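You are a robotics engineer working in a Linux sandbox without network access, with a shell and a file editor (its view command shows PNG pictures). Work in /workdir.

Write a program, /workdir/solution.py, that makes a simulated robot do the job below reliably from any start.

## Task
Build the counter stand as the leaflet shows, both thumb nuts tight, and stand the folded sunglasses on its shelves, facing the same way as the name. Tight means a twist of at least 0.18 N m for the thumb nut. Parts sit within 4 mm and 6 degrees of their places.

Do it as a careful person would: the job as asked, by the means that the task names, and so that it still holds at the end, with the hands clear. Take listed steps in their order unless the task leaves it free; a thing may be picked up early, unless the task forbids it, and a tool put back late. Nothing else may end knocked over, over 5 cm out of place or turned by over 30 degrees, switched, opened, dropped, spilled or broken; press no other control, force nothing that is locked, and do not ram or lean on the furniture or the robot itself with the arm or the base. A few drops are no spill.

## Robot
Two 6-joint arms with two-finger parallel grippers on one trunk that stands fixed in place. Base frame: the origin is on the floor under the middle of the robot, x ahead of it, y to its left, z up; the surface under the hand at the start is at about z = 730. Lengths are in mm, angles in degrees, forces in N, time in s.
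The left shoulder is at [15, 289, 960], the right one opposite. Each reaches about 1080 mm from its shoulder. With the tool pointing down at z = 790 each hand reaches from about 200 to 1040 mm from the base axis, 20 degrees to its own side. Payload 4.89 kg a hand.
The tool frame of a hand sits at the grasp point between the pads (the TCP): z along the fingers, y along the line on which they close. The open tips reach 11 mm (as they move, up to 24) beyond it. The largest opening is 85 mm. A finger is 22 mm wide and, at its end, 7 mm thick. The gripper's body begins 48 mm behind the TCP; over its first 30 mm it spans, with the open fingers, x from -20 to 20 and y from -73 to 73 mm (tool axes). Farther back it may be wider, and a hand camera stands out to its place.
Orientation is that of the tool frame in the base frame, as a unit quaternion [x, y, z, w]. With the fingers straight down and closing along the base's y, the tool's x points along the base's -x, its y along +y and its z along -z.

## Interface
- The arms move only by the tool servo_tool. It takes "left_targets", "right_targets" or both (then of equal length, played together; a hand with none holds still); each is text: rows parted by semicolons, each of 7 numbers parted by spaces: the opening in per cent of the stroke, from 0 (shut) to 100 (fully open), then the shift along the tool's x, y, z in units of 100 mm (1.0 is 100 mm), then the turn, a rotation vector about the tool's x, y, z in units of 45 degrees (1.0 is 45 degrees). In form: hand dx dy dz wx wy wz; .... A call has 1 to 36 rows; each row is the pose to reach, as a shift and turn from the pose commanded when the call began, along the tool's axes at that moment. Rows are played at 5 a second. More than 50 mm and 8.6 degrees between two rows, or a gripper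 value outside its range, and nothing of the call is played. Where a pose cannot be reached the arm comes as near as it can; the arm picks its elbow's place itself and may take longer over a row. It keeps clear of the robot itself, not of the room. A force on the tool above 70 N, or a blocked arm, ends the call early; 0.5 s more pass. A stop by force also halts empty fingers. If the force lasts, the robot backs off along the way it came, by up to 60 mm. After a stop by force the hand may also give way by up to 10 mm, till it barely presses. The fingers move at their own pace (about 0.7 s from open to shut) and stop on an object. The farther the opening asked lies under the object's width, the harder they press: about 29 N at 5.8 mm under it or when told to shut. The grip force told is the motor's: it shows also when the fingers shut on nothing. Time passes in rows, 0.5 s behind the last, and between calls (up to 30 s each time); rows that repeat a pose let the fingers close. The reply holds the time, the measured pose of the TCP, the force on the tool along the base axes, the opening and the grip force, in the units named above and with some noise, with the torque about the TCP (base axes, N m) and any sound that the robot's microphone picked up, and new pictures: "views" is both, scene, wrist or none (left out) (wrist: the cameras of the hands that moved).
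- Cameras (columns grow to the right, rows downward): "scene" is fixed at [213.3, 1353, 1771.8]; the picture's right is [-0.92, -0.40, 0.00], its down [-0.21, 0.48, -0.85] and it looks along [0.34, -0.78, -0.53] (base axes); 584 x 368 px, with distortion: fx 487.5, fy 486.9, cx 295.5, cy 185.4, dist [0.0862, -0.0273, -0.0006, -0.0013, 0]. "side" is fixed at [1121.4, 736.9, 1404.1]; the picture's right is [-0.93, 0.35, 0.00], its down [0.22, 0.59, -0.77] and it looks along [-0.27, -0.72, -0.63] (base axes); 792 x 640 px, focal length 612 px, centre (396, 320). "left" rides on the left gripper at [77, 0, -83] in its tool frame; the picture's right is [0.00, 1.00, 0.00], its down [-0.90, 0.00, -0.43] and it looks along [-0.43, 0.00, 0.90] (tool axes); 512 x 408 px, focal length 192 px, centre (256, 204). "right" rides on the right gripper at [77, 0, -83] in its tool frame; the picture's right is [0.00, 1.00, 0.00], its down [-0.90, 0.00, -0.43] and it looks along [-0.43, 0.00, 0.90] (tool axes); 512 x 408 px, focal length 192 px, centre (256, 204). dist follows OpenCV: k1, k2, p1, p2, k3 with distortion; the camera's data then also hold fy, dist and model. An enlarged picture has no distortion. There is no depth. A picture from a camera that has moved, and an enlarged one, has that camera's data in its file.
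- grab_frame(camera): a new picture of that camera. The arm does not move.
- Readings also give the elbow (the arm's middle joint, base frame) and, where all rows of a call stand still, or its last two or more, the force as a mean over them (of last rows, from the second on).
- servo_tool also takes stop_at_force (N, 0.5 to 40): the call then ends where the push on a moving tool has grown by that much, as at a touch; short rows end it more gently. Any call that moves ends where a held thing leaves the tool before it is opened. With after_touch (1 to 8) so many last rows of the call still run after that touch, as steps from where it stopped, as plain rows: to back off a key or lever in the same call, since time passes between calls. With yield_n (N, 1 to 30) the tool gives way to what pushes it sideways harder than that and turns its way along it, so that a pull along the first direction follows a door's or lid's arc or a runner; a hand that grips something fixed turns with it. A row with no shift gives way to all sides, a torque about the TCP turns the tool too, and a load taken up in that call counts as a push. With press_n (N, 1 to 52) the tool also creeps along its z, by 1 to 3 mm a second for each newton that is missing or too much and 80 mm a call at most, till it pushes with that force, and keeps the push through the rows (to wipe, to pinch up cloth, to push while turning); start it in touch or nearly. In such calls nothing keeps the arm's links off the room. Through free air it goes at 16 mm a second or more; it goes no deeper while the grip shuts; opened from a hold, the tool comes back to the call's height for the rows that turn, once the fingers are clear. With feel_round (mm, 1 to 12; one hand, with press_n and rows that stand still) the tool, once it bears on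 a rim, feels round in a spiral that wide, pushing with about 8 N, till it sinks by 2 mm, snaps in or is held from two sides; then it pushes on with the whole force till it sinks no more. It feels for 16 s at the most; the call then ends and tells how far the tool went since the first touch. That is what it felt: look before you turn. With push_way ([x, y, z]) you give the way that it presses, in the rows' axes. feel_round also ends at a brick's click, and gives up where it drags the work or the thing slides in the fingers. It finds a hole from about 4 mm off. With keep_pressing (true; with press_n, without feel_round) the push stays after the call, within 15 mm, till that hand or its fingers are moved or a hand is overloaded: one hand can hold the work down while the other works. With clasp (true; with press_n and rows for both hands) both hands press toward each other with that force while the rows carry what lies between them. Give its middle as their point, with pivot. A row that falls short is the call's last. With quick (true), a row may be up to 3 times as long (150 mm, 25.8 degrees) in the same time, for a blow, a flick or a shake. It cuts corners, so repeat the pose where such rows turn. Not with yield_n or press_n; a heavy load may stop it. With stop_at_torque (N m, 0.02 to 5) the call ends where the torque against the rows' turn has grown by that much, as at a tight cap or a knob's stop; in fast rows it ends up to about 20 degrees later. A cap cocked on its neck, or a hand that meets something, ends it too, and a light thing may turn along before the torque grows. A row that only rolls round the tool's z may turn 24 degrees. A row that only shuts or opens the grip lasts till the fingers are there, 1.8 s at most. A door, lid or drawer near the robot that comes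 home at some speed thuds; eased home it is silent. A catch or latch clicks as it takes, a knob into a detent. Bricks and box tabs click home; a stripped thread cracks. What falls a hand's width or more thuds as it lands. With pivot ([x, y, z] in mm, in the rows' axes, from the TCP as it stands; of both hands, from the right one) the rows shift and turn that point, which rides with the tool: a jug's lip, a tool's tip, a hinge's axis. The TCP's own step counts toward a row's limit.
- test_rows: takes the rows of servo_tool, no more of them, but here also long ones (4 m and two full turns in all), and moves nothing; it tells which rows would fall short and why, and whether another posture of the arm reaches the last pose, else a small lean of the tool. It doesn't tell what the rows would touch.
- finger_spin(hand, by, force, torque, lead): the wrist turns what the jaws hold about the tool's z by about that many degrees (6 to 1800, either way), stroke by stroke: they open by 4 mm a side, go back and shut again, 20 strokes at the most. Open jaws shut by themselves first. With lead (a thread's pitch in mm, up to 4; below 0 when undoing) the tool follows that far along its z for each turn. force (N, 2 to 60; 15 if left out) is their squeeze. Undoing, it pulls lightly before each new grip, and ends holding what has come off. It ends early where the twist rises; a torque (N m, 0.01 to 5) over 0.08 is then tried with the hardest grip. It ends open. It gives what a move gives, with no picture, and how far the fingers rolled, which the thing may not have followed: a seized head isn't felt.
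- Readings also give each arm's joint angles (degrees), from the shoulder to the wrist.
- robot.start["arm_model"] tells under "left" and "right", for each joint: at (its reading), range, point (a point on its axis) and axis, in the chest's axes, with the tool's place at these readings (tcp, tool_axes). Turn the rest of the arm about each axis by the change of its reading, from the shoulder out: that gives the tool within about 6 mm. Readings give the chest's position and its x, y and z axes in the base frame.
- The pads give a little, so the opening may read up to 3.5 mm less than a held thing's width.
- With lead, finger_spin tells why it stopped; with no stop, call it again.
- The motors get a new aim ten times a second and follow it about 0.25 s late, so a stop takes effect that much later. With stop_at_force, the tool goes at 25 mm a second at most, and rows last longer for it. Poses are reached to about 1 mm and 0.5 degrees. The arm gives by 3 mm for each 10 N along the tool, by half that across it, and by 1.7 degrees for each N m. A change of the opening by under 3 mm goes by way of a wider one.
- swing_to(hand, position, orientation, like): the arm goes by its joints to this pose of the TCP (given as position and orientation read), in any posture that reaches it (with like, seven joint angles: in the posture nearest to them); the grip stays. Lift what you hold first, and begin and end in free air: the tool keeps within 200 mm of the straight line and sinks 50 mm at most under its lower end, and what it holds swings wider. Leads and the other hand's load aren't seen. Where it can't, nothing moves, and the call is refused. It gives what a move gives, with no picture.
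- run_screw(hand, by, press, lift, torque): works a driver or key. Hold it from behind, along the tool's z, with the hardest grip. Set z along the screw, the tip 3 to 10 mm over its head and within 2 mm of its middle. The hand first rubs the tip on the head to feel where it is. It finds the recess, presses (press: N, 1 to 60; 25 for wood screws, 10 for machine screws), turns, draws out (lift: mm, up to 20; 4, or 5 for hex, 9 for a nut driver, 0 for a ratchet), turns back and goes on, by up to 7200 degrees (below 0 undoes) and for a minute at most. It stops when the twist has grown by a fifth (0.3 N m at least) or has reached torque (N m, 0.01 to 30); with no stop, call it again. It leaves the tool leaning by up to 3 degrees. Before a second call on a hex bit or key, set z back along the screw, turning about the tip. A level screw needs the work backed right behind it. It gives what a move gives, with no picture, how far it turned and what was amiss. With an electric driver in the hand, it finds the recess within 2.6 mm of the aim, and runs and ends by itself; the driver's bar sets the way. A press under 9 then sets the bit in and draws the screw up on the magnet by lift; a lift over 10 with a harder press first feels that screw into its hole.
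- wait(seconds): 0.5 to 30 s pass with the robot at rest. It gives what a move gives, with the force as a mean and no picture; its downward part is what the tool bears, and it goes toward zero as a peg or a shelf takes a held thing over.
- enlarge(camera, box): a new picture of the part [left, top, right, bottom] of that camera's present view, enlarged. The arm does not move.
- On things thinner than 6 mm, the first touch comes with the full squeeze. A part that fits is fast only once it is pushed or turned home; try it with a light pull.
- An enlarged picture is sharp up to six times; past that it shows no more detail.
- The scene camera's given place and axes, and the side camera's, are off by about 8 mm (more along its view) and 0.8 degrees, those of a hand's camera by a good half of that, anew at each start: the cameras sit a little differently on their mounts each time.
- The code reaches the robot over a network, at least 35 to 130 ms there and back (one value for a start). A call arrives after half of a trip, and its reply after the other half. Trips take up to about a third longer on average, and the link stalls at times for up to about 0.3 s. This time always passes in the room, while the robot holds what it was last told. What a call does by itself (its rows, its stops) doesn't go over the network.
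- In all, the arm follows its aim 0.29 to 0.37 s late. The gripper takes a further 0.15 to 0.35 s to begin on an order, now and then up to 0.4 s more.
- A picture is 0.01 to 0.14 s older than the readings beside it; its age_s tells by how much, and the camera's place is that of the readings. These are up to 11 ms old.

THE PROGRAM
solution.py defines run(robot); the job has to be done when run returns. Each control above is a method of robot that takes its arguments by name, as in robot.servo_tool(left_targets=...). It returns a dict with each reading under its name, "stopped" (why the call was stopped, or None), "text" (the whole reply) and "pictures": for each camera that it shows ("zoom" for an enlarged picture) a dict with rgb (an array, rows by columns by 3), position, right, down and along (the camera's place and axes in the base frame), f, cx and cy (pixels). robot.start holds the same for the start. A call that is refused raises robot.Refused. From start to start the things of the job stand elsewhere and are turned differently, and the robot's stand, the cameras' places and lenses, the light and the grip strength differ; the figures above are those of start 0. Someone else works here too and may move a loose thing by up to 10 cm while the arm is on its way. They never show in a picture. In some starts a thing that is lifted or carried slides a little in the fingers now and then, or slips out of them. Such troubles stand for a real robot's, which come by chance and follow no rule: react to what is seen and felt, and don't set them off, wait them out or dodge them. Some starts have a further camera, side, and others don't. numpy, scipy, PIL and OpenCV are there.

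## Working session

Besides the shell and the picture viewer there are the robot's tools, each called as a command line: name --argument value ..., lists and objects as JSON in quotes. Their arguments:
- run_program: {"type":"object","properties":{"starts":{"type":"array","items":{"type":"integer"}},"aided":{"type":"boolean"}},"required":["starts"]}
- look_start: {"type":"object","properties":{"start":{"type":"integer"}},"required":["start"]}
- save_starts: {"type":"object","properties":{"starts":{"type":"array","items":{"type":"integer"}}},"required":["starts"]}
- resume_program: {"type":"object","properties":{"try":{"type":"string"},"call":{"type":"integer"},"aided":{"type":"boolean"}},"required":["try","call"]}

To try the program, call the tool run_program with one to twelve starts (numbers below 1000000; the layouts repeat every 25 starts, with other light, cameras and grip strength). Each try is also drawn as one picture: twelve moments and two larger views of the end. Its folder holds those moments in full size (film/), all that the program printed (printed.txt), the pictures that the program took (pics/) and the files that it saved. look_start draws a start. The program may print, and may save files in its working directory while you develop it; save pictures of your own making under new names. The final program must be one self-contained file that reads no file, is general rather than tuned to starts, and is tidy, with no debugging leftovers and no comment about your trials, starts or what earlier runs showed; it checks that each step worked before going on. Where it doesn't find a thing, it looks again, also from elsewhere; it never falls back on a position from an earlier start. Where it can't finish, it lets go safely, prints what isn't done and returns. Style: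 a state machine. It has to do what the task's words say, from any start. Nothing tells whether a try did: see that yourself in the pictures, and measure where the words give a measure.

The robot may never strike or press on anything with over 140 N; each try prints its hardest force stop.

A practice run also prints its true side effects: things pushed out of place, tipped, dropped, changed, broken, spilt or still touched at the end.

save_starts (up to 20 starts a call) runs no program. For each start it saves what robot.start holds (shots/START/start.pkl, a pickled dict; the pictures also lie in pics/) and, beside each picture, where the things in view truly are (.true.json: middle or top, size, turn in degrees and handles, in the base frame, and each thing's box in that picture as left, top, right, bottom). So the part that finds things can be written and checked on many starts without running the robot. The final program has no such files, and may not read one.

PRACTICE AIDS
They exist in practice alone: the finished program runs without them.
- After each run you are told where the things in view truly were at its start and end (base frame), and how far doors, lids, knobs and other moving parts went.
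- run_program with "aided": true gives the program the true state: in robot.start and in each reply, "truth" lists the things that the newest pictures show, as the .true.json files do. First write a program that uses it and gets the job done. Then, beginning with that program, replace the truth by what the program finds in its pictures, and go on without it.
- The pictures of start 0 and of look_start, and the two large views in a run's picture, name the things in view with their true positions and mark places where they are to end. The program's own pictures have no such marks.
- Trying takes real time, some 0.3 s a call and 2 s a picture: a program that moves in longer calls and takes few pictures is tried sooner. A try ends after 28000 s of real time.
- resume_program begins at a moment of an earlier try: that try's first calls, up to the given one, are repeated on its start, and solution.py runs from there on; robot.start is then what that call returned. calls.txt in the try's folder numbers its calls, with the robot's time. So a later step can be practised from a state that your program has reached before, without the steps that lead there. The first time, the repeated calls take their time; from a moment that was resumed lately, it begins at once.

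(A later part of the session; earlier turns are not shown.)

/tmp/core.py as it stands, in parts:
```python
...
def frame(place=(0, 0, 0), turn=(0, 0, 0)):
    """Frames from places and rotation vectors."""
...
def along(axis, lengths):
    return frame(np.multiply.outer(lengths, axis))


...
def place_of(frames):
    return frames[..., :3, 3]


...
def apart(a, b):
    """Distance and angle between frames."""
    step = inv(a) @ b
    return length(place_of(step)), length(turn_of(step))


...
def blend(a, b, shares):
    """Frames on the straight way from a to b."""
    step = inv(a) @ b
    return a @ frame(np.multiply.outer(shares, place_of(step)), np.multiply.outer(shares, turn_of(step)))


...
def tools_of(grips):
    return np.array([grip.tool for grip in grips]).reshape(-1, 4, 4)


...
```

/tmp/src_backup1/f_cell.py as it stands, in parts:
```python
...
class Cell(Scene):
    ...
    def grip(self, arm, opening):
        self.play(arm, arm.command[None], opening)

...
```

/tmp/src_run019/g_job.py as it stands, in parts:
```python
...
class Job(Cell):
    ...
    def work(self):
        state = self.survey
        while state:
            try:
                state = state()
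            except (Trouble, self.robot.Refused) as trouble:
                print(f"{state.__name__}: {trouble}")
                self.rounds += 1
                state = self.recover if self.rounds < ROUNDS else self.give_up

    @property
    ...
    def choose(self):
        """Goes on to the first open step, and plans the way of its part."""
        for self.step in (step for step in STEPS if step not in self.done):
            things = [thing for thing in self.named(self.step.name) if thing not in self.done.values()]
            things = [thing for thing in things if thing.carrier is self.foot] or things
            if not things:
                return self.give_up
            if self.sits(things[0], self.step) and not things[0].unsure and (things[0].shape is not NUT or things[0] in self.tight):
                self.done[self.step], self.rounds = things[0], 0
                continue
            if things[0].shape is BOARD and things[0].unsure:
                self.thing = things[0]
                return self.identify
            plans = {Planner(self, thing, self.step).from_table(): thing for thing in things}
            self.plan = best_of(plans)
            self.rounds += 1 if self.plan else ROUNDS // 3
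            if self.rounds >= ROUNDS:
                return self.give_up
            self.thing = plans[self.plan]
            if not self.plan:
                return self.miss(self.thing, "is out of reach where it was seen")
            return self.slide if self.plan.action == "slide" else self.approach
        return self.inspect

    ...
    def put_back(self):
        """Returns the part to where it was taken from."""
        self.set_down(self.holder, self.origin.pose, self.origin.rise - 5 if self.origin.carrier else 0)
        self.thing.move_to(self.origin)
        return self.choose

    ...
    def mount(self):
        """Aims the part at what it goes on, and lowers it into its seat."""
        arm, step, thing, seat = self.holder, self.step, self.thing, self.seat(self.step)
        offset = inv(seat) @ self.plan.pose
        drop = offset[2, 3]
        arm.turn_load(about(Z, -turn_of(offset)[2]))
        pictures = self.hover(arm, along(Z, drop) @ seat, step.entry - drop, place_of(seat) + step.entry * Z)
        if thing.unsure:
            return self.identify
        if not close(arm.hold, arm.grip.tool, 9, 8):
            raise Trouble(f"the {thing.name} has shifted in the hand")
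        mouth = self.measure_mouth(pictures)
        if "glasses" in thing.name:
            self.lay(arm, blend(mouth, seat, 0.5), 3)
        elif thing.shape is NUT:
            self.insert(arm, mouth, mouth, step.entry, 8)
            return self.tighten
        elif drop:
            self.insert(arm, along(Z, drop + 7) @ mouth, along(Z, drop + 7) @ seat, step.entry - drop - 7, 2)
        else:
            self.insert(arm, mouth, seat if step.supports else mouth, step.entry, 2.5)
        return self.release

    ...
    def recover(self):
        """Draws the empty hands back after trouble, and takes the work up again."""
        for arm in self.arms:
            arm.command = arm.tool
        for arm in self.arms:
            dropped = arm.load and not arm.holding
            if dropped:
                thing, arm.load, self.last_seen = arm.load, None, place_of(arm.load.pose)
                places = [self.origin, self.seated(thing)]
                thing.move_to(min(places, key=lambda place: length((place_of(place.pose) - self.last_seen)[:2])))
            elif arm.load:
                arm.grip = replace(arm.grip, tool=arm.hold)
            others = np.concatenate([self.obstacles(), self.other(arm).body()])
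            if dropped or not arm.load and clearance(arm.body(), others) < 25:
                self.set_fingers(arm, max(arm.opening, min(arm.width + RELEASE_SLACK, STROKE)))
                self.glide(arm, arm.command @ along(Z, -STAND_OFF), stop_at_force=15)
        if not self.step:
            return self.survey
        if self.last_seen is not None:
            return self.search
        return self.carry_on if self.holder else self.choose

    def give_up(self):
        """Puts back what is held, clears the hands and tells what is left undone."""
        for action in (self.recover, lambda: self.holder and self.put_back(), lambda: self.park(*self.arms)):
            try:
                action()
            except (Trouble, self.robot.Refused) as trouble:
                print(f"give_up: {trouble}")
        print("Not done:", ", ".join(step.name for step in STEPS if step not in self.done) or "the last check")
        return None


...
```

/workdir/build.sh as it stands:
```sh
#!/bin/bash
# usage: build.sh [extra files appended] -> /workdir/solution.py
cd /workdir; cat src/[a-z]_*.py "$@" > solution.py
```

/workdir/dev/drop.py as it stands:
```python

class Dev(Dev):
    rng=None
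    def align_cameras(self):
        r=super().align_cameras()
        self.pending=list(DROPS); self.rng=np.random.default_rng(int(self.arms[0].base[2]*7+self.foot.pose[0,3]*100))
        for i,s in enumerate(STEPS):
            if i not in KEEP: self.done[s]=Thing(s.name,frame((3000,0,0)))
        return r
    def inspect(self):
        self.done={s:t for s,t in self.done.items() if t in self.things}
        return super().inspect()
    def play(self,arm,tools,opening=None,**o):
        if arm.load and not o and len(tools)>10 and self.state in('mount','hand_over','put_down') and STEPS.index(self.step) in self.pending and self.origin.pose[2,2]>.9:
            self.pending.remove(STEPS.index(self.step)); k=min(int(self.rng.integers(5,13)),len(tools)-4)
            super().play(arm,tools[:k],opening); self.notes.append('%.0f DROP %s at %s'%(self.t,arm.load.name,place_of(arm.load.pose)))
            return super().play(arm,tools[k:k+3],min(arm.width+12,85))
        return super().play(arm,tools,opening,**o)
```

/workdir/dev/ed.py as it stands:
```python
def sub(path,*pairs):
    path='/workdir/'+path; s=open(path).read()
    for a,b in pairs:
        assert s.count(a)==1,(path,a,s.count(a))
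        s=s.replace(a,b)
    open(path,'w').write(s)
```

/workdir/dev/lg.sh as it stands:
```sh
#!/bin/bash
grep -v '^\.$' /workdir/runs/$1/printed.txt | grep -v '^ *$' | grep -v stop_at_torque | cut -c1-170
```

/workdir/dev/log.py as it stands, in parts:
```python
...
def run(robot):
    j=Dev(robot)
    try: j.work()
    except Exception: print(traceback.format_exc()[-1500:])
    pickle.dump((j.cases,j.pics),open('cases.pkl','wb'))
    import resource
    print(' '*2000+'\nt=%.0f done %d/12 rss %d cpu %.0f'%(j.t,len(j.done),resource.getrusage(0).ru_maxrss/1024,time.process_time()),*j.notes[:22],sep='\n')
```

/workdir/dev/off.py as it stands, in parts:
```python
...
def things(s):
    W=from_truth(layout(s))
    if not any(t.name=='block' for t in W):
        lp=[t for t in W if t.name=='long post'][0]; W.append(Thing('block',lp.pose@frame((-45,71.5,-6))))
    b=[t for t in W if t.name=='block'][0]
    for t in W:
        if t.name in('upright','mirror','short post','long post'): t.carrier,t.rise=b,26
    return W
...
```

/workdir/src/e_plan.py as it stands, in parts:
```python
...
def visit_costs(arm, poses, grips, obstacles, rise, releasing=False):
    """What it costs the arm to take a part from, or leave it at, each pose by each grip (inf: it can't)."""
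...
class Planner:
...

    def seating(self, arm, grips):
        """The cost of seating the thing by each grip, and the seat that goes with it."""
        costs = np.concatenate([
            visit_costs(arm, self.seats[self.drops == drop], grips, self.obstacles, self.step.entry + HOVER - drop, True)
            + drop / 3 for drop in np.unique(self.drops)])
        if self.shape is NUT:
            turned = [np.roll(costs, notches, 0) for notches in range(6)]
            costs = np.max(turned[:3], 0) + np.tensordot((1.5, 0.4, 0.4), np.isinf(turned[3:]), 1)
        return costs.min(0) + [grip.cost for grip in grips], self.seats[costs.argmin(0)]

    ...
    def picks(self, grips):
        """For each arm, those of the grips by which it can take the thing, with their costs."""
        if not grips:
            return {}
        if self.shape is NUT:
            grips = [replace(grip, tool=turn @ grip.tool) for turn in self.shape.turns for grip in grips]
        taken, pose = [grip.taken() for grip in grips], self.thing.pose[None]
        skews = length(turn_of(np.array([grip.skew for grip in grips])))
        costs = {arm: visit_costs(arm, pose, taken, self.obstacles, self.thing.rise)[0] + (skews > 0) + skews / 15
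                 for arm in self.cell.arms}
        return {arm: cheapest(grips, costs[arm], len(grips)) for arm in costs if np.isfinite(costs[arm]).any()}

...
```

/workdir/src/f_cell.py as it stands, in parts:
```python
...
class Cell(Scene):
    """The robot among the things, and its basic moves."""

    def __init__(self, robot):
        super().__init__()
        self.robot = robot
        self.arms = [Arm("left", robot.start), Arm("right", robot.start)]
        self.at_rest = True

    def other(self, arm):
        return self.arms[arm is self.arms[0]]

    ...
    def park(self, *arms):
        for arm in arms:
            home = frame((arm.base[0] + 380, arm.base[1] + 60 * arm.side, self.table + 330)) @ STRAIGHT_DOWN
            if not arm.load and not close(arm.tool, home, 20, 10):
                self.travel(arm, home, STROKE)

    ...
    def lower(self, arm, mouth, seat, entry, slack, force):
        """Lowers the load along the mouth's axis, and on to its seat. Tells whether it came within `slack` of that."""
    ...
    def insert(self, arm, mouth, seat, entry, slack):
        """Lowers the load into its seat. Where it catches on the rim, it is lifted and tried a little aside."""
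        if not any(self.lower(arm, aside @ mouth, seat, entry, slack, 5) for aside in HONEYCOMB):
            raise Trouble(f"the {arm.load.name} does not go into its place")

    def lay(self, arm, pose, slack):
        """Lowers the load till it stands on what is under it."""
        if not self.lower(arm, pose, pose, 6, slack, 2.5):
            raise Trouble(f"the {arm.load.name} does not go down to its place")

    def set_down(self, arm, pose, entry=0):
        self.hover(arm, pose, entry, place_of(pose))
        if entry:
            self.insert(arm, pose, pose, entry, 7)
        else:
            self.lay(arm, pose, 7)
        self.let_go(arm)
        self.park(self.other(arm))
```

View /tmp/m.png

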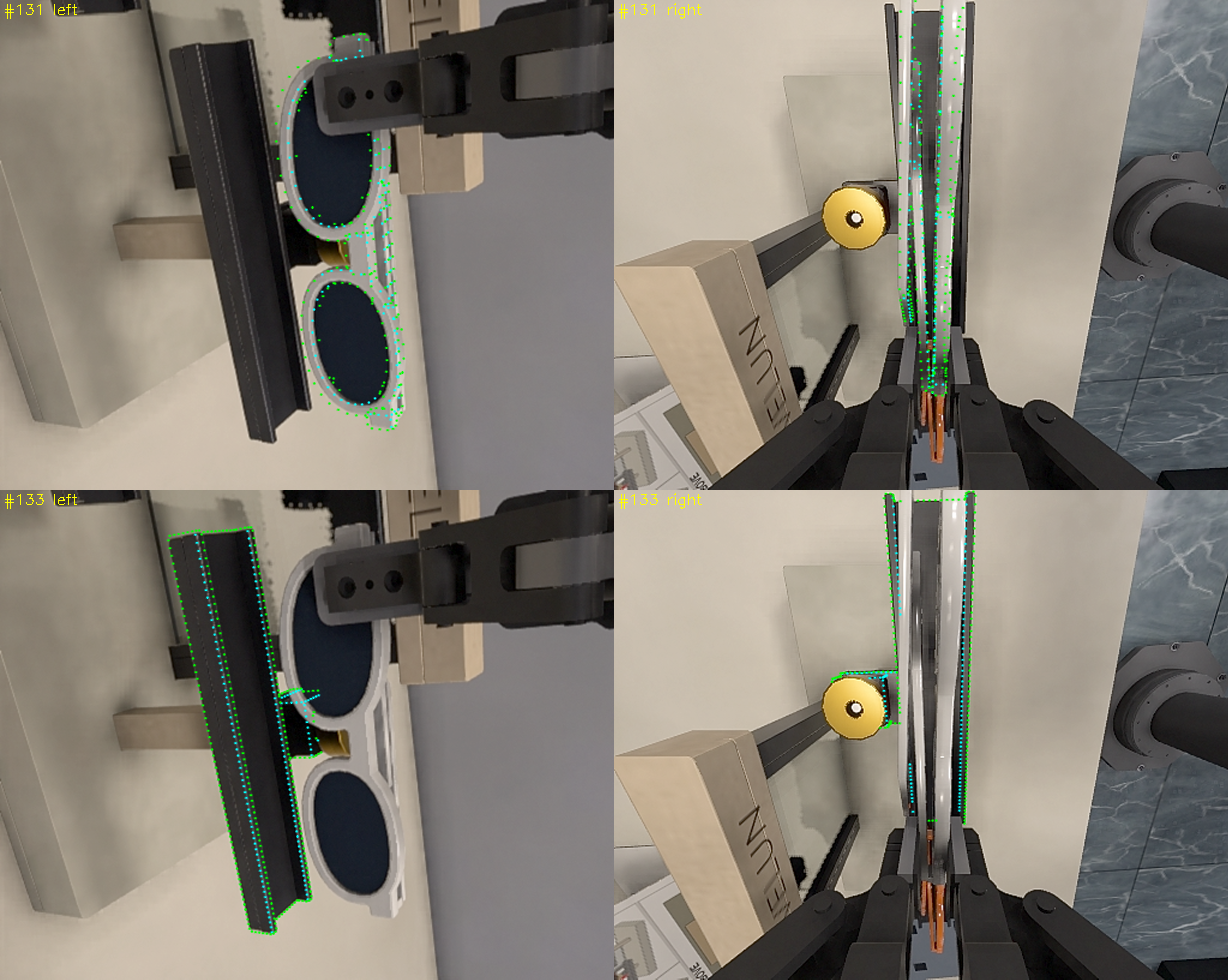

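```bash
cd /workdir && cat > /tmp/e.py <<'E'
import sys; sys.path.insert(0,'dev')
from ed import *
sub('src/f_cell.py',
("""        \"\"\"Lowers the load till it stands on what is under it.\"\"\"
        if not self.lower(arm, pose, pose, 6, slack, 2.5):
""","""        \"\"\"Lowers the load till it stands on what is under it, a little to the front or back if it catches.\"\"\"
        if not any(self.lower(arm, place, place, 6, slack, 2.5) for place in pose @ along(Y, [0, -1.3, -2.6, 1.5])):
"""),
("""    def set_down(self, arm, pose, entry=0):
""","""    def set_down(self, arm, pose, entry=0):
        self.park(self.other(arm))
"""),
("""    \"\"\"The robot among the things, and its basic moves.\"\"\"
""","""    \"\"\"The robot among the things, and its basic moves. `setbacks` are the plans that failed in the present step.\"\"\"
"""),
("""        self.at_rest = True

""","""        self.at_rest = True
        self.setbacks = []

"""))
sub('src/e_plan.py',
("""    def seating(self, arm, grips):
""","""    def distrust(self, arm, grips):
        \"\"\"The extra cost of grips like those that have failed.\"\"\"
        gaps = [apart(plan.grip.tool, tools_of(grips)) for plan in self.cell.setbacks if plan.arm is arm]
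        return sum(0.5 * np.exp(-distance / 30 - angle / 25) for distance, angle in gaps)

    def seating(self, arm, grips):
"""),
("""        return costs.min(0) + [grip.cost for grip in grips], self.seats[costs.argmin(0)]""",
 """        return costs.min(0) + [grip.cost for grip in grips] + self.distrust(arm, grips), self.seats[costs.argmin(0)]"""),
("""        costs = {arm: visit_costs(arm, pose, taken, self.obstacles, self.thing.rise)[0] + (skews > 0) + skews / 15
                 for arm in self.cell.arms}
""","""        costs = {arm: visit_costs(arm, pose, taken, self.obstacles, self.thing.rise)[0] + (skews > 0) + skews / 15
                 + self.distrust(arm, grips) for arm in self.cell.arms}
"""))
sub('src/g_job.py',
("self.done[self.step], self.rounds = things[0], 0","self.done[self.step], self.rounds, self.setbacks = things[0], 0, []"),
("""            self.lay(arm, blend(mouth, seat, 0.5), 3)
""","""            self.lay(arm, frame(place_of(seat - mouth) / 2) @ mouth, 3)
"""),
("""                self.rounds += 1
                state = self.recover""","""                self.rounds += 1
                self.setbacks += [self.plan] * bool(self.plan)
                state = self.recover"""),
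("""        return self.carry_on if self.holder else self.choose

    def give_up""","""        if not self.holder:
            return self.choose
        return self.carry_on if len(self.setbacks) % 3 else self.put_back

    def give_up"""),
("""        for action in (self.recover, lambda: self.holder and self.put_back(), lambda: self.park(*self.arms)):
            try:
                action()
""","""        for _ in range(3):
            try:
                self.recover()
                if self.holder:
                    self.put_back()
                self.park(*self.arms)
                break
"""))
E
python /tmp/e.py && ./build.sh dev/log.py && timeout 300 python dev/fake.py '[23]' shelf; dev/lg.sh 020_start50 | awk '/APPROACH shelf/{f=1} f' | head -22; dev/lg.sh 020_start73 | awk '/APPROACH shelf/{f=1} f' | head -30
```

```text
import 2.1
23 done 12 t 776 calls 334 pics 98 cpu 70 ['170 mount: the shelf slipped out of the hand', '170 recover shelf', '172 search shelf'] {} []
 257 APPROACH shelf
     #46 measure shelf q0.90 a0.91 s1.04 shift [0.7 0.9 0. ] [0.  0.  0.1] | true [-0.2 -0.4  0. ] yaw -0 tilt 0
 262 TAKE shelf
     #47 measure shelf q0.96 a0.85 s0.53 shift [ 0.4 -0.4  0. ] [ 0.   0.  -0.2] | true [-0.6  0.1  0. ] yaw -0 tilt 0
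     clasp w 24.1 42.8 F [-1.2 -1.  -0.2]
     plan shelf right seat 0.1 spot (0, 0, 14) w 24 skew 0 lean 0 cpu 0
 274 MOUNT shelf
     #48 measure shelf q0.90 a0.88 s1.07 shift [-0.5 -0.5  0.2] [-0.3 -0.  -0.4] | true [ 0.2 -0.1  0.5] yaw 0 tilt 0
     #49 measure shelf q0.91 a0.88 s1.07 shift [-0.5 -0.5  0.2] [-0.3 -0.  -0.4] | true [ 0.2 -0.1  0.5] yaw 0 tilt 0
     #50 measure short post q0.88 a0.81 s1.20 shift [-0.1  0.1  0.1] [-0.2  0.   0.3] | true [-0.5  0.1  0.6] yaw 89 tilt 0
       > the force on the tool changed by as much as was  at [ 1.  -1.6  0.3] 0 F [-0.1 -1.1  1.1] tz -0.04 w 24.1 42.9 {'stop_at_force': 5}
 296 RELEASE shelf
     #51 measure shelf q0.90 a0.85 s1.97 shift [ 1.1 -2.3 -0. ] [3.2 0.5 0.2] | true [0.1 0.5 0.3] yaw -0 tilt 3
     plan shelf right seat 0.8 spot (0, -21, 8) w 66 skew 0 lean 15 cpu 0
 307 APPROACH shelf
     #52 measure shelf q0.94 a0.89 s1.07 shift [0.7 0.5 0. ] [ 0.   0.  -0.1] | true [0. 0. 0.] yaw -0 tilt 0
 312 TAKE shelf
     #53 measure shelf q0.28 a-0.38 s0.96 shift [-1.6 -0.4  0. ] [0.  0.  1.9] | true [-31.3 -59.6   0. ] yaw 2 tilt 0
take: the shelf is no longer between the fingers
 322 RECOVER shelf
     plan shelf right seat 0.8 spot (0, -21, 8) w 66 skew 0 lean 15 cpu 0
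 327 APPROACH shelf
 241 APPROACH shelf
     #49 measure shelf q0.94 a0.89 s1.09 shift [-0.1 -0.3  0. ] [0.  0.  0.3] | true [-0.2  0.2  0. ] yaw 0 tilt 0
 250 TAKE shelf
     #50 measure shelf q0.93 a0.87 s1.09 shift [ 0.1 -0.1  0. ] [0.  0.  0.1] | true [-0.3  0.3  0. ] yaw -0 tilt 0
     clasp w 23.8 39.4 F [-1.   0.6  0.6]
     plan shelf right seat 0.1 spot (0, 0, 14) w 24 skew 0 lean 0 cpu 0
 262 MOUNT shelf
     #51 measure shelf q0.95 a0.73 s1.74 shift [-0.1 -0.   0.6] [-0.3  0.2 -0.2] | true [-0.4 -0.2  0.2] yaw -0 tilt 0
     #52 measure shelf q0.94 a0.73 s1.74 shift [-0.1 -0.   0.6] [-0.3  0.2 -0.2] | true [-0.4 -0.2  0.2] yaw -0 tilt 0
     #53 measure short post q0.93 a0.75 s0.44 shift [-0.2  0.  -0.1] [-0.1 -0.3 -0.4] | true [-0.1  0.1  0.6] yaw 90 tilt 0
 286 RELEASE shelf
     #54 measure shelf q0.89 a0.84 s1.96 shift [-0.2 -1.8 -0.5] [2.3 0.1 0. ] | true [-0.5  0.2  0.3] yaw 0 tilt 3
     plan shelf right seat 0.3 spot (0, 0, 14) w 24 skew 0 lean 0 cpu 0
 296 APPROACH shelf
     #55 measure shelf q0.93 a0.89 s1.09 shift [ 0.2 -0.1  0. ] [ 0.  0. -0.] | true [ 0. -0.  0.] yaw 1 tilt 0
 304 TAKE shelf
     #56 measure shelf q0.97 a0.77 s1.10 shift [-0.1  0.1  0. ] [0. 0. 0.] | true [ 0.1 -0.1  0. ] yaw 1 tilt 0
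     clasp w 23.9 39.9 F [-0.9  1.3  0. ]
     plan shelf right seat 0.1 spot (0, 0, 14) w 24 skew 0 lean 0 cpu 0
 316 MOUNT shelf
       > the held thing left the tool; the commanded pose at [283.  -58.  -12.5] -136 F [-0.3 -0.4  0. ] tz 0.01 w 0.0 26.9 {}
mount: the shelf slipped out of the hand
 319 RECOVER shelf
 325 SEARCH shelf
     #57 measure foot q0.98 a0.72 s0.34 shift [0.3 0.2 0. ] [ 0.  -0.   0.1] | true [-0.2 -0.5  0. ] yaw 0 tilt 0
     #58 measure block q0.00 a0.00 s0.00 shift [0. 0. 0.] [ 0.  0. -0.] 
     #59 measure shelf q0.47 a0.26 s2.09 shift [-14.5   4.2   0. ] [0.  0.  6.9] | true [-2.5 13.8  0. ] yaw 5 tilt 0
     #60 find shelf q0.86 a0.81 s2.12 at [ 654.4 -587.3  730. ] up [0. 0. 1.] | true [-0.3 -0.5  0. ] yaw 0 tilt 0
     #61 measure shelf q0.90 a0.84 s4.22 shift [-0.2 -0.2  0. ] [0. 0. 0.] | true [-0.1 -0.2  0. ] yaw 0 tilt 0
     #62 find shelf q0.90 a0.84 s4.22 at [ 654.2 -587.6  730. ] up [0. 0. 1.] | true [-0.1 -0.2  0. ] yaw 0 tilt 0
```

```bash
cd /workdir && ./build.sh dev/log.py dev/drop.py; echo >> solution.py; echo 'KEEP=[0,1,6,7,8]; DROPS=[8]' >> solution.py; sed -i "s/print(' '\*2000+/print('.'*1500+/" solution.py; python -c "import solution"
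```

```text
(no output)
```

run_program --starts '[7,43,11,0]' --aided true

```text
start 7: the program ran to its end; ended at 1321 s after 536 calls; force stops 0; side effects: stand mirror is still touched; picture: runs/021_start7/film.png
truly, at the start (base frame, mm): concrete foot middle [839.0, -2.0, 748.0], turned -94.0 degrees; short maple post middle [807.0, 344.0, 787.0], turned -76.0 degrees; small shelf middle [739.0, -355.0, 740.0], turned 112.0 degrees; sample sunglasses middle [703.0, 115.0, 752.0], turned -110.0 degrees; long maple post middle [828.0, 257.0, 814.0], turned -76.0 degrees; small shelf middle [932.0, -380.0, 740.0], turned -76.0 degrees; sample sunglasses middle [663.0, -91.0, 751.0], turned -70.0 degrees; grooved upright middle [880.0, 362.0, 825.0], turned -76.0 degrees; grooved upright middle [901.0, 275.0, 825.0], turned 104.0 degrees; mirror panel middle [966.0, 337.0, 801.0], turned -76.0 degrees; name board middle [1065.0, -163.0, 746.0], turned 73.0 degrees; thumb nut middle [793.0, -212.0, 738.0], turned -115.0 degrees; thumb nut middle [740.0, -482.0, 738.0], turned -160.0 degrees; orange sample sunglasses left temple middle [713.0, 116.0, 757.0], turned to 88.0 degrees (shut 88.0, open 0.0); white sample sunglasses right temple middle [678.0, -90.0, 756.0], turned to 87.6 degrees (shut 88.0, open 0.0); white sample sunglasses left temple middle [670.0, -85.0, 756.0], turned to 88.0 degrees (shut 88.0, open 0.0)
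truly, at the end (base frame, mm): concrete foot middle [839.0, -2.0, 748.0], turned -94.0 degrees; short maple post middle [838.0, 86.0, 789.0], turned -94.0 degrees; small shelf middle [739.0, -355.0, 740.0], turned 112.0 degrees; sample sunglasses middle [703.0, 115.0, 752.0], turned -110.0 degrees; long maple post middle [828.0, -89.0, 816.0], turned -94.0 degrees; small shelf middle [932.0, -380.0, 740.0], turned -76.0 degrees; sample sunglasses middle [663.0, -91.0, 751.0], turned -70.0 degrees; grooved upright middle [891.0, 57.0, 827.0], turned -94.0 degrees; grooved upright middle [883.0, -67.0, 827.0], turned 86.0 degrees; mirror panel middle [884.0, -19.0, 999.0], turned 85.0 degrees; name board middle [1065.0, -163.0, 746.0], turned 73.0 degrees; thumb nut middle [793.0, -212.0, 738.0], turned -115.0 degrees; thumb nut middle [740.0, -482.0, 738.0], turned -160.0 degrees; orange sample sunglasses right temple middle [715.0, 107.0, 757.0], turned to 87.6 degrees (shut 88.0, open 0.0); orange sample sunglasses left temple middle [713.0, 116.0, 757.0], turned to 88.0 degrees (shut 88.0, open 0.0); white sample sunglasses right temple middle [678.0, -90.0, 756.0], turned to 87.6 degrees (shut 88.0, open 0.0)
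truly, parts that move: orange sample sunglasses left temple turns from 88 (shut) to 0 (open) degrees: 88 at the start, 88 to 88 on the way, 88 at the end; white sample sunglasses right temple turns from 88 (shut) to 0 (open) degrees: 87.6 at the start, 87.6 to 87.6 on the way, 87.6 at the end; white sample sunglasses left temple turns from 88 (shut) to 0 (open) degrees: 88 at the start, 88 to 88 on the way, 88 at the end; orange sample sunglasses right temple turns from 88 (shut) to 0 (open) degrees: 87.6 at the start, 87.6 to 87.6 on the way, 87.6 at the end
rror
put_back: the left arm can't reach the pose
1321 GIVE_UP mirror
1321 RECOVER mirror
1321 PUT_BACK mirror
give_up: the left arm can't reach the pose
1321 RECOVER mirror
1321 PUT_BACK mirror
give_up: the left arm can't reach the pose
1321 RECOVER mirror
1321 PUT_BACK mirror
give_up: the left arm can't reach the pose
Not done: mirror
.......................................................................................................................................................................................................................................................................................................................................................................................................................................................................................................................................................................................................................................................................................................................................................................................................................................................................................................................................................................................................................................................................................................................................................................................................................................................................................................................................................................................................................................................................................................................................................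.....
t=1321 done 11/12 rss 210 cpu 464
371 DROP mirror at [804.  182.5 847.8]
372 hand_over: the mirror slipped out of the hand
372 recover mirror
377 search mirror
439 slide mirror
488 search mirror
548 slide mirror
596 search mirror
702 take: the fingers did not find the mirror
702 recover mirror
731 take: the fingers did not find the mirror
731 recover mirror
760 take: the fingers did not find the mirror
760 recover mirror
789 take: the fingers did not find the mirror
789 recover mirror
815 take: the fingers did not find the mirror
815 recover mirror
835 search mirror
941 search mirror
1301 mount: the mirror does not go into its place
1301 recover mirror

start 43: the program ran to its end; ended at 1193 s after 419 calls; force stops 0; side effects: none; picture: runs/021_start43/film.png
truly, at the start (base frame, mm): concrete foot middle [865.0, -101.0, 748.0], turned -94.0 degrees; short maple post middle [816.0, 304.0, 787.0], turned -98.0 degrees; small shelf middle [1068.0, -219.0, 740.0], turned -5.0 degrees; sample sunglasses middle [681.0, 18.0, 752.0], turned -85.0 degrees; long maple post middle [803.0, 215.0, 814.0], turned -98.0 degrees; small shelf middle [759.0, -548.0, 740.0], turned -101.0 degrees; sample sunglasses middle [654.0, -237.0, 751.0], turned -80.0 degrees; grooved upright middle [890.0, 293.0, 825.0], turned -98.0 degrees; grooved upright middle [877.0, 204.0, 825.0], turned 82.0 degrees; mirror panel middle [961.0, 237.0, 801.0], turned -98.0 degrees; name board middle [1023.0, -403.0, 746.0], turned -127.0 degrees; thumb nut middle [731.0, -75.0, 738.0], turned 55.0 degrees; thumb nut middle [721.0, -304.0, 738.0], turned 9.0 degrees; orange sample sunglasses left temple middle [689.0, 22.0, 757.0], turned to 88.0 degrees (shut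 88.0, open 0.0); orange sample sunglasses right temple middle [695.0, 15.0, 757.0], turned to 87.6 degrees (shut 88.0, open 0.0); white sample sunglasses left temple middle [662.0, -232.0, 756.0], turned to 88.0 degrees (shut 88.0, open 0.0)
truly, at the end (base frame, mm): concrete foot middle [865.0, -101.0, 748.0], turned -94.0 degrees; short maple post middle [865.0, -13.0, 789.0], turned -94.0 degrees; small shelf middle [1068.0, -219.0, 740.0], turned -5.0 degrees; sample sunglasses middle [681.0, 18.0, 752.0], turned -85.0 degrees; long maple post middle [853.0, -188.0, 816.0], turned -94.0 degrees; small shelf middle [759.0, -548.0, 740.0], turned -101.0 degrees; sample sunglasses middle [654.0, -237.0, 751.0], turned -80.0 degrees; grooved upright middle [917.0, -42.0, 827.0], turned -94.0 degrees; grooved upright middle [908.0, -166.0, 827.0], turned 86.0 degrees; mirror panel middle [912.0, -105.0, 831.0], turned -94.0 degrees; name board middle [1023.0, -403.0, 746.0], turned -127.0 degrees; thumb nut middle [731.0, -75.0, 738.0], turned 55.0 degrees; thumb nut middle [721.0, -304.0, 738.0], turned 9.0 degrees
truly, parts that move: orange sample sunglasses left temple turns from 88 (shut) to 0 (open) degrees: 88 at the start, 88 to 88 on the way, 88 at the end; orange sample sunglasses right temple turns from 88 (shut) to 0 (open) degrees: 87.6 at the start, 87.6 to 87.6 on the way, 87.6 at the end; white sample sunglasses left temple turns from 88 (shut) to 0 (open) degrees: 88 at the start, 88 to 88 on the way, 88 at the end; white sample sunglasses right temple turns from 88 (shut) to 0 (open) degrees: 87.6 at the start, 87.6 to 87.6 on the way, 87.6 at the end
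93 a0.75 s1.27 shift [0.  0.  0.3] [ 0.   0.2 -0.3] | true [-0.  -0.3  0.4] yaw 1 tilt 0
     #120 measure long post q0.95 a0.80 s1.45 shift [-0.5  0.   0.4] [0.2 0.1 0.1] | true [ 0.1 -0.3 -0.3] yaw -0 tilt 0
     #121 measure upright q0.97 a0.52 s1.32 shift [-0.  -0.2 -0.8] [-0.   0.  -0.9] | true [0.2 0.1 0.3] yaw 1 tilt 0
     #122 measure upright q0.96 a0.65 s1.17 shift [ 0.3  0.2 -0.5] [-0.   0.   1.5] | true [-0.4 -0.5  0.5] yaw -2 tilt 0
     #123 measure mirror q0.99 a0.52 s0.70 shift [-0.  -0.5 -0.4] [-0.3  0.  -0. ] | true [-0.5 -0.9  0.2] yaw -0 tilt 0
The stand is built and the sunglasses stand on it.
............................................................................................................................................................................................................................................................................................................................................................................................................................................................................................................................................................................................................................................................................................................................................................................................................................................................................................................................................................................................................................................................................................................................................................................................................................................................................................................................................................................................................................................................................................................................................................
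t=1193 done 5/12 rss 241 cpu 570
322 mount: the upright slipped out of the hand
322 recover upright
327 search upright
708 DROP mirror at [797.8 157.6 851.2]
709 hand_over heard: thud
709 hand_over: the mirror slipped out of the hand
709 recover mirror
714 search mirror
773 slide mirror
820 search mirror
875 slide mirror
923 search mirror
980 slide mirror
1028 search mirror

start 11: the program ran to its end; ended at 750 s after 281 calls; force stops 0; side effects: none; picture: runs/021_start11/film.png
truly, at the start (base frame, mm): concrete foot middle [812.0, -32.0, 748.0], turned -83.0 degrees; short maple post middle [687.0, 379.0, 787.0], turned -105.0 degrees; small shelf middle [849.0, -434.0, 740.0], turned 8.0 degrees; sample sunglasses middle [646.0, 100.0, 752.0], turned -93.0 degrees; long maple post middle [664.0, 292.0, 814.0], turned -105.0 degrees; small shelf middle [1049.0, -76.0, 740.0], turned -138.0 degrees; sample sunglasses middle [692.0, -139.0, 751.0], turned -100.0 degrees; grooved upright middle [760.0, 361.0, 825.0], turned -105.0 degrees; grooved upright middle [737.0, 273.0, 825.0], turned 75.0 degrees; mirror panel middle [824.0, 297.0, 801.0], turned -105.0 degrees; name board middle [984.0, -288.0, 746.0], turned 8.0 degrees; thumb nut middle [630.0, -72.0, 738.0], turned -176.0 degrees; thumb nut middle [642.0, -304.0, 738.0], turned 52.0 degrees; white sample sunglasses right temple middle [706.0, -145.0, 756.0], turned to 87.6 degrees (shut 88.0, open 0.0); white sample sunglasses left temple middle [702.0, -137.0, 756.0], turned to 88.0 degrees (shut 88.0, open 0.0); orange sample sunglasses left temple middle [655.0, 103.0, 757.0], turned to 88.0 degrees (shut 88.0, open 0.0)
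truly, at the end (base frame, mm): concrete foot middle [812.0, -32.0, 748.0], turned -83.0 degrees; short maple post middle [795.0, 55.0, 789.0], turned -83.0 degrees; small shelf middle [849.0, -434.0, 740.0], turned 8.0 degrees; sample sunglasses middle [646.0, 100.0, 752.0], turned -93.0 degrees; long maple post middle [816.0, -120.0, 816.0], turned -84.0 degrees; small shelf middle [1049.0, -76.0, 740.0], turned -138.0 degrees; sample sunglasses middle [692.0, -139.0, 751.0], turned -100.0 degrees; grooved upright middle [852.0, 35.0, 827.0], turned -83.0 degrees; grooved upright middle [867.0, -88.0, 827.0], turned 97.0 degrees; mirror panel middle [912.0, 99.0, 755.0], turned -45.0 degrees; name board middle [984.0, -288.0, 746.0], turned 8.0 degrees; thumb nut middle [630.0, -72.0, 738.0], turned -176.0 degrees; thumb nut middle [642.0, -304.0, 738.0], turned 52.0 degrees
truly, parts that move: white sample sunglasses right temple turns from 88 (shut) to 0 (open) degrees: 87.6 at the start, 87.6 to 87.6 on the way, 87.6 at the end; white sample sunglasses left temple turns from 88 (shut) to 0 (open) degrees: 88 at the start, 88 to 88 on the way, 88 at the end; orange sample sunglasses left temple turns from 88 (shut) to 0 (open) degrees: 88 at the start, 88 to 88 on the way, 88 at the end; orange sample sunglasses right temple turns from 88 (shut) to 0 (open) degrees: 87.6 at the start, 87.6 to 87.6 on the way, 87.6 at the end
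oot q0.92 a0.41 s2.03 shift [-0.1 -0.1 -0. ] [0. 0. 0.] | true [ 0.7  0.3 -0.2] yaw 0 tilt 0
     #80 measure block q0.89 a0.85 s1.26 shift [0.2 0.6 0. ] [0. 0. 0.] | true [-0.5 -0.1  0. ] yaw -0 tilt 0
     #81 measure mirror q0.34 a-0.03 s3.13 shift [-0.2  0.1  0. ] [0. 0. 0.] | true [ 141.8 -166.8   -3. ] yaw -121 tilt 78
     #82 find mirror q0.91 a0.77 s0.45 at [ 883.6 -136.2  732. ] up [0. 1. 0.] | true [ 93.  242.7  23. ] yaw 38 tilt 78
     #83 measure mirror q0.89 a0.78 s0.49 shift [ 0.2 -0.   0. ] [ 0.   0.  -0.1] | true [ 92.8 242.8  23. ] yaw 38 tilt 78
     #84 find mirror q0.90 a0.80 s0.49 at [804.6 -73.5 732. ] up [0. 1. 0.] | true [ 99.9 237.   23. ] yaw -52 tilt 78
 750 GIVE_UP mirror
 750 RECOVER mirror
Not done: mirror
............................................................................................................................................................................................................................................................................................................................................................................................................................................................................................................................................................................................................................................................................................................................................................................................................................................................................................................................................................................................................................................................................................................................................................................................................................................................................................................................................................................................................................................................................................................................................................
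t=750 done 11/12 rss 281 cpu 369
385 DROP mirror at [891.6 177.9 900.2]
387 mount heard: thud
387 mount: the mirror slipped out of the hand
387 recover mirror
392 search mirror
456 search mirror
548 search mirror
750 give_up mirror
750 recover mirror

start 0: the program ran to its end; ended at 881 s after 420 calls; force stops 0; side effects: stand glasses white on the floor; picture: runs/021_start0/film.png
truly, at the start (base frame, mm): concrete foot middle [832.0, -104.0, 748.0], turned 71.0 degrees; short maple post middle [733.0, 236.0, 787.0], turned -86.0 degrees; small shelf middle [760.0, -460.0, 740.0], turned 105.0 degrees; sample sunglasses middle [639.0, -13.0, 752.0], turned -98.0 degrees; long maple post middle [740.0, 146.0, 814.0], turned -86.0 degrees; small shelf middle [949.0, -441.0, 740.0], turned -92.0 degrees; sample sunglasses middle [677.0, -167.0, 751.0], turned -90.0 degrees; grooved upright middle [808.0, 241.0, 825.0], turned -86.0 degrees; grooved upright middle [815.0, 152.0, 825.0], turned 94.0 degrees; mirror panel middle [890.0, 202.0, 801.0], turned -86.0 degrees; name board middle [1116.0, -389.0, 746.0], turned -117.0 degrees; thumb nut middle [637.0, -238.0, 738.0], turned -61.0 degrees; thumb nut middle [654.0, -422.0, 738.0], turned -154.0 degrees; orange sample sunglasses left temple middle [648.0, -11.0, 757.0], turned to 88.0 degrees (shut 88.0, open 0.0); orange sample sunglasses right temple middle [652.0, -19.0, 757.0], turned to 87.6 degrees (shut 88.0, open 0.0); drilled block middle [808.0, 196.0, 743.0], turned -86.0 degrees
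truly, at the end (base frame, mm): concrete foot middle [832.0, -104.0, 748.0], turned 71.0 degrees; short maple post middle [809.0, -189.0, 789.0], turned 161.0 degrees; small shelf middle [760.0, -460.0, 740.0], turned 105.0 degrees; sample sunglasses middle [639.0, -13.0, 752.0], turned -98.0 degrees; long maple post middle [867.0, -23.0, 816.0], turned -19.0 degrees; small shelf middle [949.0, -441.0, 740.0], turned -92.0 degrees; sample sunglasses middle [265.0, -424.0, 4.0], turned 21.0 degrees; grooved upright middle [807.0, -30.0, 827.0], turned -109.0 degrees; grooved upright middle [767.0, -147.0, 827.0], turned 71.0 degrees; mirror panel middle [658.0, -198.0, 743.0], turned -7.0 degrees; name board middle [1116.0, -389.0, 746.0], turned -117.0 degrees; thumb nut middle [637.0, -238.0, 738.0], turned -61.0 degrees; thumb nut middle [654.0, -422.0, 738.0], turned -154.0 degrees
truly, parts that move: orange sample sunglasses left temple turns from 88 (shut) to 0 (open) degrees: 88 at the start, 88 to 88 on the way, 88 at the end; orange sample sunglasses right temple turns from 88 (shut) to 0 (open) degrees: 87.6 at the start, 87.6 to 87.6 on the way, 87.6 at the end; white sample sunglasses right temple turns from 88 (shut) to 0 (open) degrees: 87.6 at the start, 87.6 to 87.6 on the way, 87.6 at the end; white sample sunglasses left temple turns from 88 (shut) to 0 (open) degrees: 88 at the start, 88 to 88 on the way, 88 at the end
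.5 0.3 0. ] [0.  0.  0.2] 
     #83 measure mirror q0.67 a0.78 s2.28 shift [0.  0.6 0. ] [ 0.  -0.  -0.2] | true [-2.3  1.1 11. ] yaw 179 tilt 80
     #84 find mirror q0.00 a0.00 s0.00 at [0. 0. 0.] up [0. 0. 1.] | true [ 658. -198.  678.] yaw -7 tilt 80
     #85 measure mirror q0.62 a0.67 s4.28 shift [-0.  -0.4  0. ] [-0.  0.  0.] | true [-2.3  1.4 11. ] yaw 179 tilt 80
     #86 find mirror q0.65 a0.57 s3.90 at [ 731.2 -201.8  728.1] up [-0.1  1.  -0. ] | true [-8.7 -4.2 15. ] yaw 90 tilt 80
 881 GIVE_UP mirror
 881 RECOVER mirror
Not done: mirror
............................................................................................................................................................................................................................................................................................................................................................................................................................................................................................................................................................................................................................................................................................................................................................................................................................................................................................................................................................................................................................................................................................................................................................................................................................................................................................................................................................................................................................................................................................................................................................
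t=881 done 11/12 rss 268 cpu 361
390 mount: the long post does not go into its place
390 recover long post
402 mount: the long post has shifted in the hand
402 recover long post
561 DROP mirror at [781.6 -18.  957.4]
562 mount heard: thud
562 mount: the mirror slipped out of the hand
562 recover mirror
563 recover heard: thud
567 recover heard: thud
567 search mirror
700 search mirror
790 search mirror
881 give_up mirror
881 recover mirror
```

```bash
cd /workdir; dev/lg.sh 021_start7 | awk '/SEARCH mirror/{f=1} f' | grep -v "measure foot\|measure block" | cut -c1-150 | head -100
```

```text
 377 SEARCH mirror
     #65 measure mirror q0.08 a-0.30 s0.10 shift [0.  0.1 0.1] [ 0.   0.1 -0.1] | true [-135.9  326.9  -82.3] yaw 108 tilt 90
     #66 find mirror q0.90 a0.85 s2.63 at [767.6 259.4 751.5] up [-0.3  1.  -0. ] | true [-1.  -0.5 -0.3] yaw 180 tilt 90
     #67 measure mirror q0.89 a0.84 s5.34 shift [-0.1  0.1  0. ] [ 0.  -0.  -0.2] | true [-0.9 -0.6 -0.3] yaw 180 tilt 90
     #68 find mirror q0.66 a0.40 s0.95 at [962.6 325.6 824.4] up [-0.1  0.7 -0.7] | true [-259.9   -2.2  -31.9] yaw -78 tilt 90
     plan mirror left slide 229.1 spot (0, 0, 0) w 45 skew 0 lean 0 cpu 1
 439 SLIDE mirror
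       > the force on the tool changed by as much as was   F [-0.4  0.   0.5] tz 0.01 w 45.3 0.0 {'stop_at_force': 5}
       > -  F [ 2.4  0.1 10.3] tz -0.02 w 46.3 1.8 {'press_n': 10}
 488 SEARCH mirror
     #71 measure mirror q0.65 a0.75 s2.78 shift [-5.1 -3.5  0. ] [0.  0.  0.2] | true [-0.9 -1.1  0. ] yaw -180 tilt 90
     #72 find mirror q0.88 a0.81 s2.75 at [711.8 255.7 731.3] up [ 0.  1. -0.] | true [-0.7 -0.9  2.7] yaw -179 tilt 90
     #73 measure mirror q0.78 a0.69 s5.26 shift [0.2 0.2 0. ] [-0.   0.   0.4] | true [-0.9 -1.1  2.7] yaw -180 tilt 90
     #74 find mirror q0.66 a0.69 s5.31 at [712.  255.4 732. ] up [0. 1. 0.] | true [-0.4 -0.5  0. ] yaw -180 tilt 90
     plan mirror left slide 73.6 spot (0, 0, 0) w 45 skew 0 lean 0 cpu 1
 548 SLIDE mirror
       > the force on the tool changed by as much as was   F [ 0.3 -0.7  0.4] tz 0.02 w 45.2 0.1 {'stop_at_force': 5}
       > -  F [ 0.9 -0.3 10.9] tz -0.12 w 45.9 2.1 {'press_n': 10}
 596 SEARCH mirror
     #77 measure mirror q0.31 a0.19 s2.77 shift [-0.7  0.4  0. ] [ 0.   0.  -2.6] | true [6.7 6.1 0. ] yaw 160 tilt 90
     #78 find mirror q0.64 a0.56 s2.76 at [569.9 351.3 732. ] up [0. 1. 0.] | true [-0.8 -1.   0. ] yaw -0 tilt 90
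     #79 measure mirror q0.77 a0.58 s5.30 shift [-0.5 -1.3  0. ] [ 0.  -0.  -0.2] | true [-0.3  0.3  0. ] yaw 0 tilt 90
     #80 find mirror q0.79 a0.66 s0.56 at [964.9 330.5 806.7] up [-0.5 -0.8 -0.3] | true [-357.3  -63.3  -54. ] yaw 98 tilt 90
     plan mirror left hand over 3.8 spot (-44, 0, 70) w 4 skew 0 lean 45 cpu 6
 655 APPROACH mirror
     #81 measure mirror q0.68 a0.18 s0.52 shift [ 1.6  1.4 -0. ] [ 0.  -0.  -2.2] | true [-358.9  -64.7  -54. ] yaw 101 tilt 90
     #82 find mirror q0.00 a0.00 s0.00 at [0. 0. 0.] up [0. 0. 1.] | true [629. 325. 667.] yaw 67 tilt 90
 690 TAKE mirror
     #83 measure mirror q0.63 a0.47 s0.51 shift [-0.1  0.2 -0. ] [ 0. -0.  0.] | true [-358.8  -64.9  -54. ] yaw 101 tilt 90
     clasp w 0.0 24.1 F [-0.4 -0.6  0.8]
take: the fingers did not find the mirror
 702 RECOVER mirror
     plan mirror left hand over 4.2 spot (-44, 0, 70) w 4 skew 0 lean 75 cpu 6
 708 APPROACH mirror
     #84 measure mirror q0.96 a0.46 s0.53 shift [ 1.6  0.3 -0. ] [ 0. -0.  1.] | true [-360.5  -65.   -54. ] yaw 100 tilt 90
 721 TAKE mirror
     #85 measure mirror q0.68 a0.33 s0.51 shift [-0.3 -0.1  0. ] [ 0.  -0.   0.5] | true [-360.2  -64.9  -54. ] yaw 99 tilt 90
     clasp w 0.0 24.9 F [ 0.1 -0.7 -0.3]
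take: the fingers did not find the mirror
 731 RECOVER mirror
     plan mirror left hand over 4.2 spot (-44, 0, 70) w 4 skew 0 lean 60 cpu 6
 736 APPROACH mirror
     #86 measure mirror q0.65 a0.21 s0.53 shift [ 0. -0.  0.] [ 0.  -0.  -0.4] | true [-360.6  -65.   -54. ] yaw 100 tilt 90
     #87 find mirror q0.00 a0.00 s0.00 at [0. 0. 0.] up [0. 0. 1.] | true [629. 325. 667.] yaw 67 tilt 90
 750 TAKE mirror
     #88 measure mirror q0.57 a0.38 s0.52 shift [-0.6  0.  -0. ] [ 0.   0.  -0.6] | true [-360.  -65.  -54.] yaw 101 tilt 90
     clasp w 0.0 25.0 F [-0.2 -0.1 -1.4]
take: the fingers did not find the mirror
 760 RECOVER mirror
     plan mirror left hand over 4.4 spot (-44, 0, 70) w 4 skew 0 lean 60 cpu 6
 766 APPROACH mirror
     #89 measure mirror q0.96 a0.52 s0.53 shift [-1.1 -0.1 -0. ] [ 0.   0.  -0.1] | true [-359.5  -64.9  -54. ] yaw 100 tilt 90
 780 TAKE mirror
     #90 measure mirror q0.88 a0.42 s0.48 shift [ 0.9 -0.   0. ] [ 0.  -0.   0.1] | true [-360.4  -64.9  -54. ] yaw 100 tilt 90
     clasp w 0.0 25.4 F [-0.3  0.3 -0.3]
take: the fingers did not find the mirror
 789 RECOVER mirror
     plan mirror left hand over 4.8 spot (-44, 0, 70) w 4 skew 0 lean 90 cpu 6
 794 APPROACH mirror
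     #91 measure mirror q0.83 a0.23 s0.53 shift [1.  0.1 0. ] [ 0.  -0.   0.9] | true [-360.4  -65.   -54. ] yaw 99 tilt 90
     #92 find mirror q0.00 a0.00 s0.00 at [0. 0. 0.] up [0. 0. 1.] | true [629. 325. 667.] yaw 67 tilt 90
 803 TAKE mirror
     #93 measure mirror q0.74 a0.07 s0.52 shift [-0.8 -0.1  0. ] [-0.  -0.  -0.1] | true [-359.7  -64.8  -54. ] yaw 99 tilt 90
     clasp w 0.0 24.8 F [-0.2 -0.8  0.5]
take: the fingers did not find the mirror
 815 RECOVER mirror
     plan mirror left seat 5.0 spot (32, 0, 124) w 4 skew 0 lean 50 cpu 6
 821 APPROACH mirror
     #94 measure mirror q0.56 a0.05 s0.52 shift [-0.4  0.   0. ] [-0.  -0.  -1.4] | true [-360.  -65.  -54.] yaw 101 tilt 90
     #95 find mirror q0.00 a0.00 s0.00 at [0. 0. 0.] up [0. 0. 1.] | true [629. 325. 667.] yaw 67 tilt 90
the mirror is not where it was expected
 835 SEARCH mirror
     #98 measure mirror q0.26 a-0.54 s1.85 shift [ 0.7 -0.6  0. ] [-0.  -0.   0.2] | true [-361.1  -64.4  -54. ] yaw 99 tilt 90
     #99 find mirror q0.97 a0.90 s0.81 at [815.8 203.4 803. ] up [-1.   0.2 -0.2] | true [-248.2  103.6  -59.5] yaw -77 tilt 90
     #100 measure mirror q0.51 a0.25 s2.66 shift [2.  0.4 0. ] [ 0.  -0.   0.1] | true [-250.2  103.2  -59.5] yaw -77 tilt 90
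     #101 find mirror q0.79 a0.50 s1.39 at [796.4 214.  745.5] up [-0.   0.3  1. ] | true [-174.6  129.2  -75.5] yaw 52 tilt 90
     plan mirror right seat 1.4 spot (32, 0, 124) w 4 skew 0 lean 45 cpu 1
 905 APPROACH mirror
     #102 measure mirror q0.50 a0.02 s0.86 shift [0.3 0.3 0. ] [-0.   0.   0.1] | true [-174.9  128.9  -75.5] yaw 52 tilt 90
     #103 find mirror q0.00 a0.00 s0.00 at [0. 0. 0.] up [0. 0. 1.] | true [629. 325. 667.] yaw 67 tilt 90
the mirror is not where it was expected
 941 SEARCH mirror
     #106 measure mirror q0.34 a-0.09 s1.56 shift [0.1 7.4 0. ] [-0.  -0.  -0.1] | true [-174.6  121.8  -75.5] yaw 53 tilt 90
     #107 find mirror q0.82 a0.64 s2.38 at [571.2 351.7 732. ] up [0. 1. 0.] | true [-1.8 -0.6  0. ] yaw 1 tilt 90
     #108 measure mirror q0.68 a0.59 s4.92 shift [-0.  -0.3  0. ] [0.  0.  0.2] | true [-1.7 -0.3  0. ] yaw 0 tilt 90
     #109 find mirror q0.63 a0.60 s4.93 at [569.4 349.8 732. ] up [0. 1. 0.] | true [-0.3  0.6  0. ] yaw -0 tilt 90
     plan mirror right hand over 10.5 spot (-32, 0, 124) w 4 skew 0 lean 55 cpu 3
1006 APPROACH mirror
     #110 measure mirror q0.89 a0.45 s0.53 shift [-0.2 -0.2  0. ] [-0.   0.   0.4] | true [-0.1  0.8  0. ] yaw -0 tilt 90
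1044 TAKE mirror
     #111 measure mirror q0.89 a0.43 s0.52 shift [0.1 0.  0. ] [-0.  -0.   0.1] | true [-0.2  0.8  0. ] yaw -0 tilt 90
     clasp w 4.1 27.4 F [-0.3  0.9  2.1]
     plan mirror right hand over 9.0 spot (-32, 0, 124) w 4 skew 0 lean 55 cpu 1
1055 HAND_OVER mirror
     #112 measure mirror q0.95 a0.46 s1.56 shift [0.5 0.1 1.3] [ 0.3 -0.7 -0. ] | true [-0.5 -0.4  0.3] yaw -0 tilt 1
     #113 measure mirror q0.95 a0.49 s1.56 shift [-6.7 -0.3 -5.3] [0.1 5.6 0.3] | true [ 1.2  1.8 -2.4] yaw -0 tilt 1
     clasp w 4.3 27.4 F [0.2 1.5 0. ]
     plan mirror left seat 6.7 spot (0, 0, 116) w 4 skew 0 lean 45 cpu 2
1088 MOUNT mirror
     #114 measure mirror q0.91 a0.54 s1.25 shift [-1.2  1.5  0.5] [-1.4  0.1 -1.1] | true [-1.8  2.  -0.2] yaw 178 tilt 0
```

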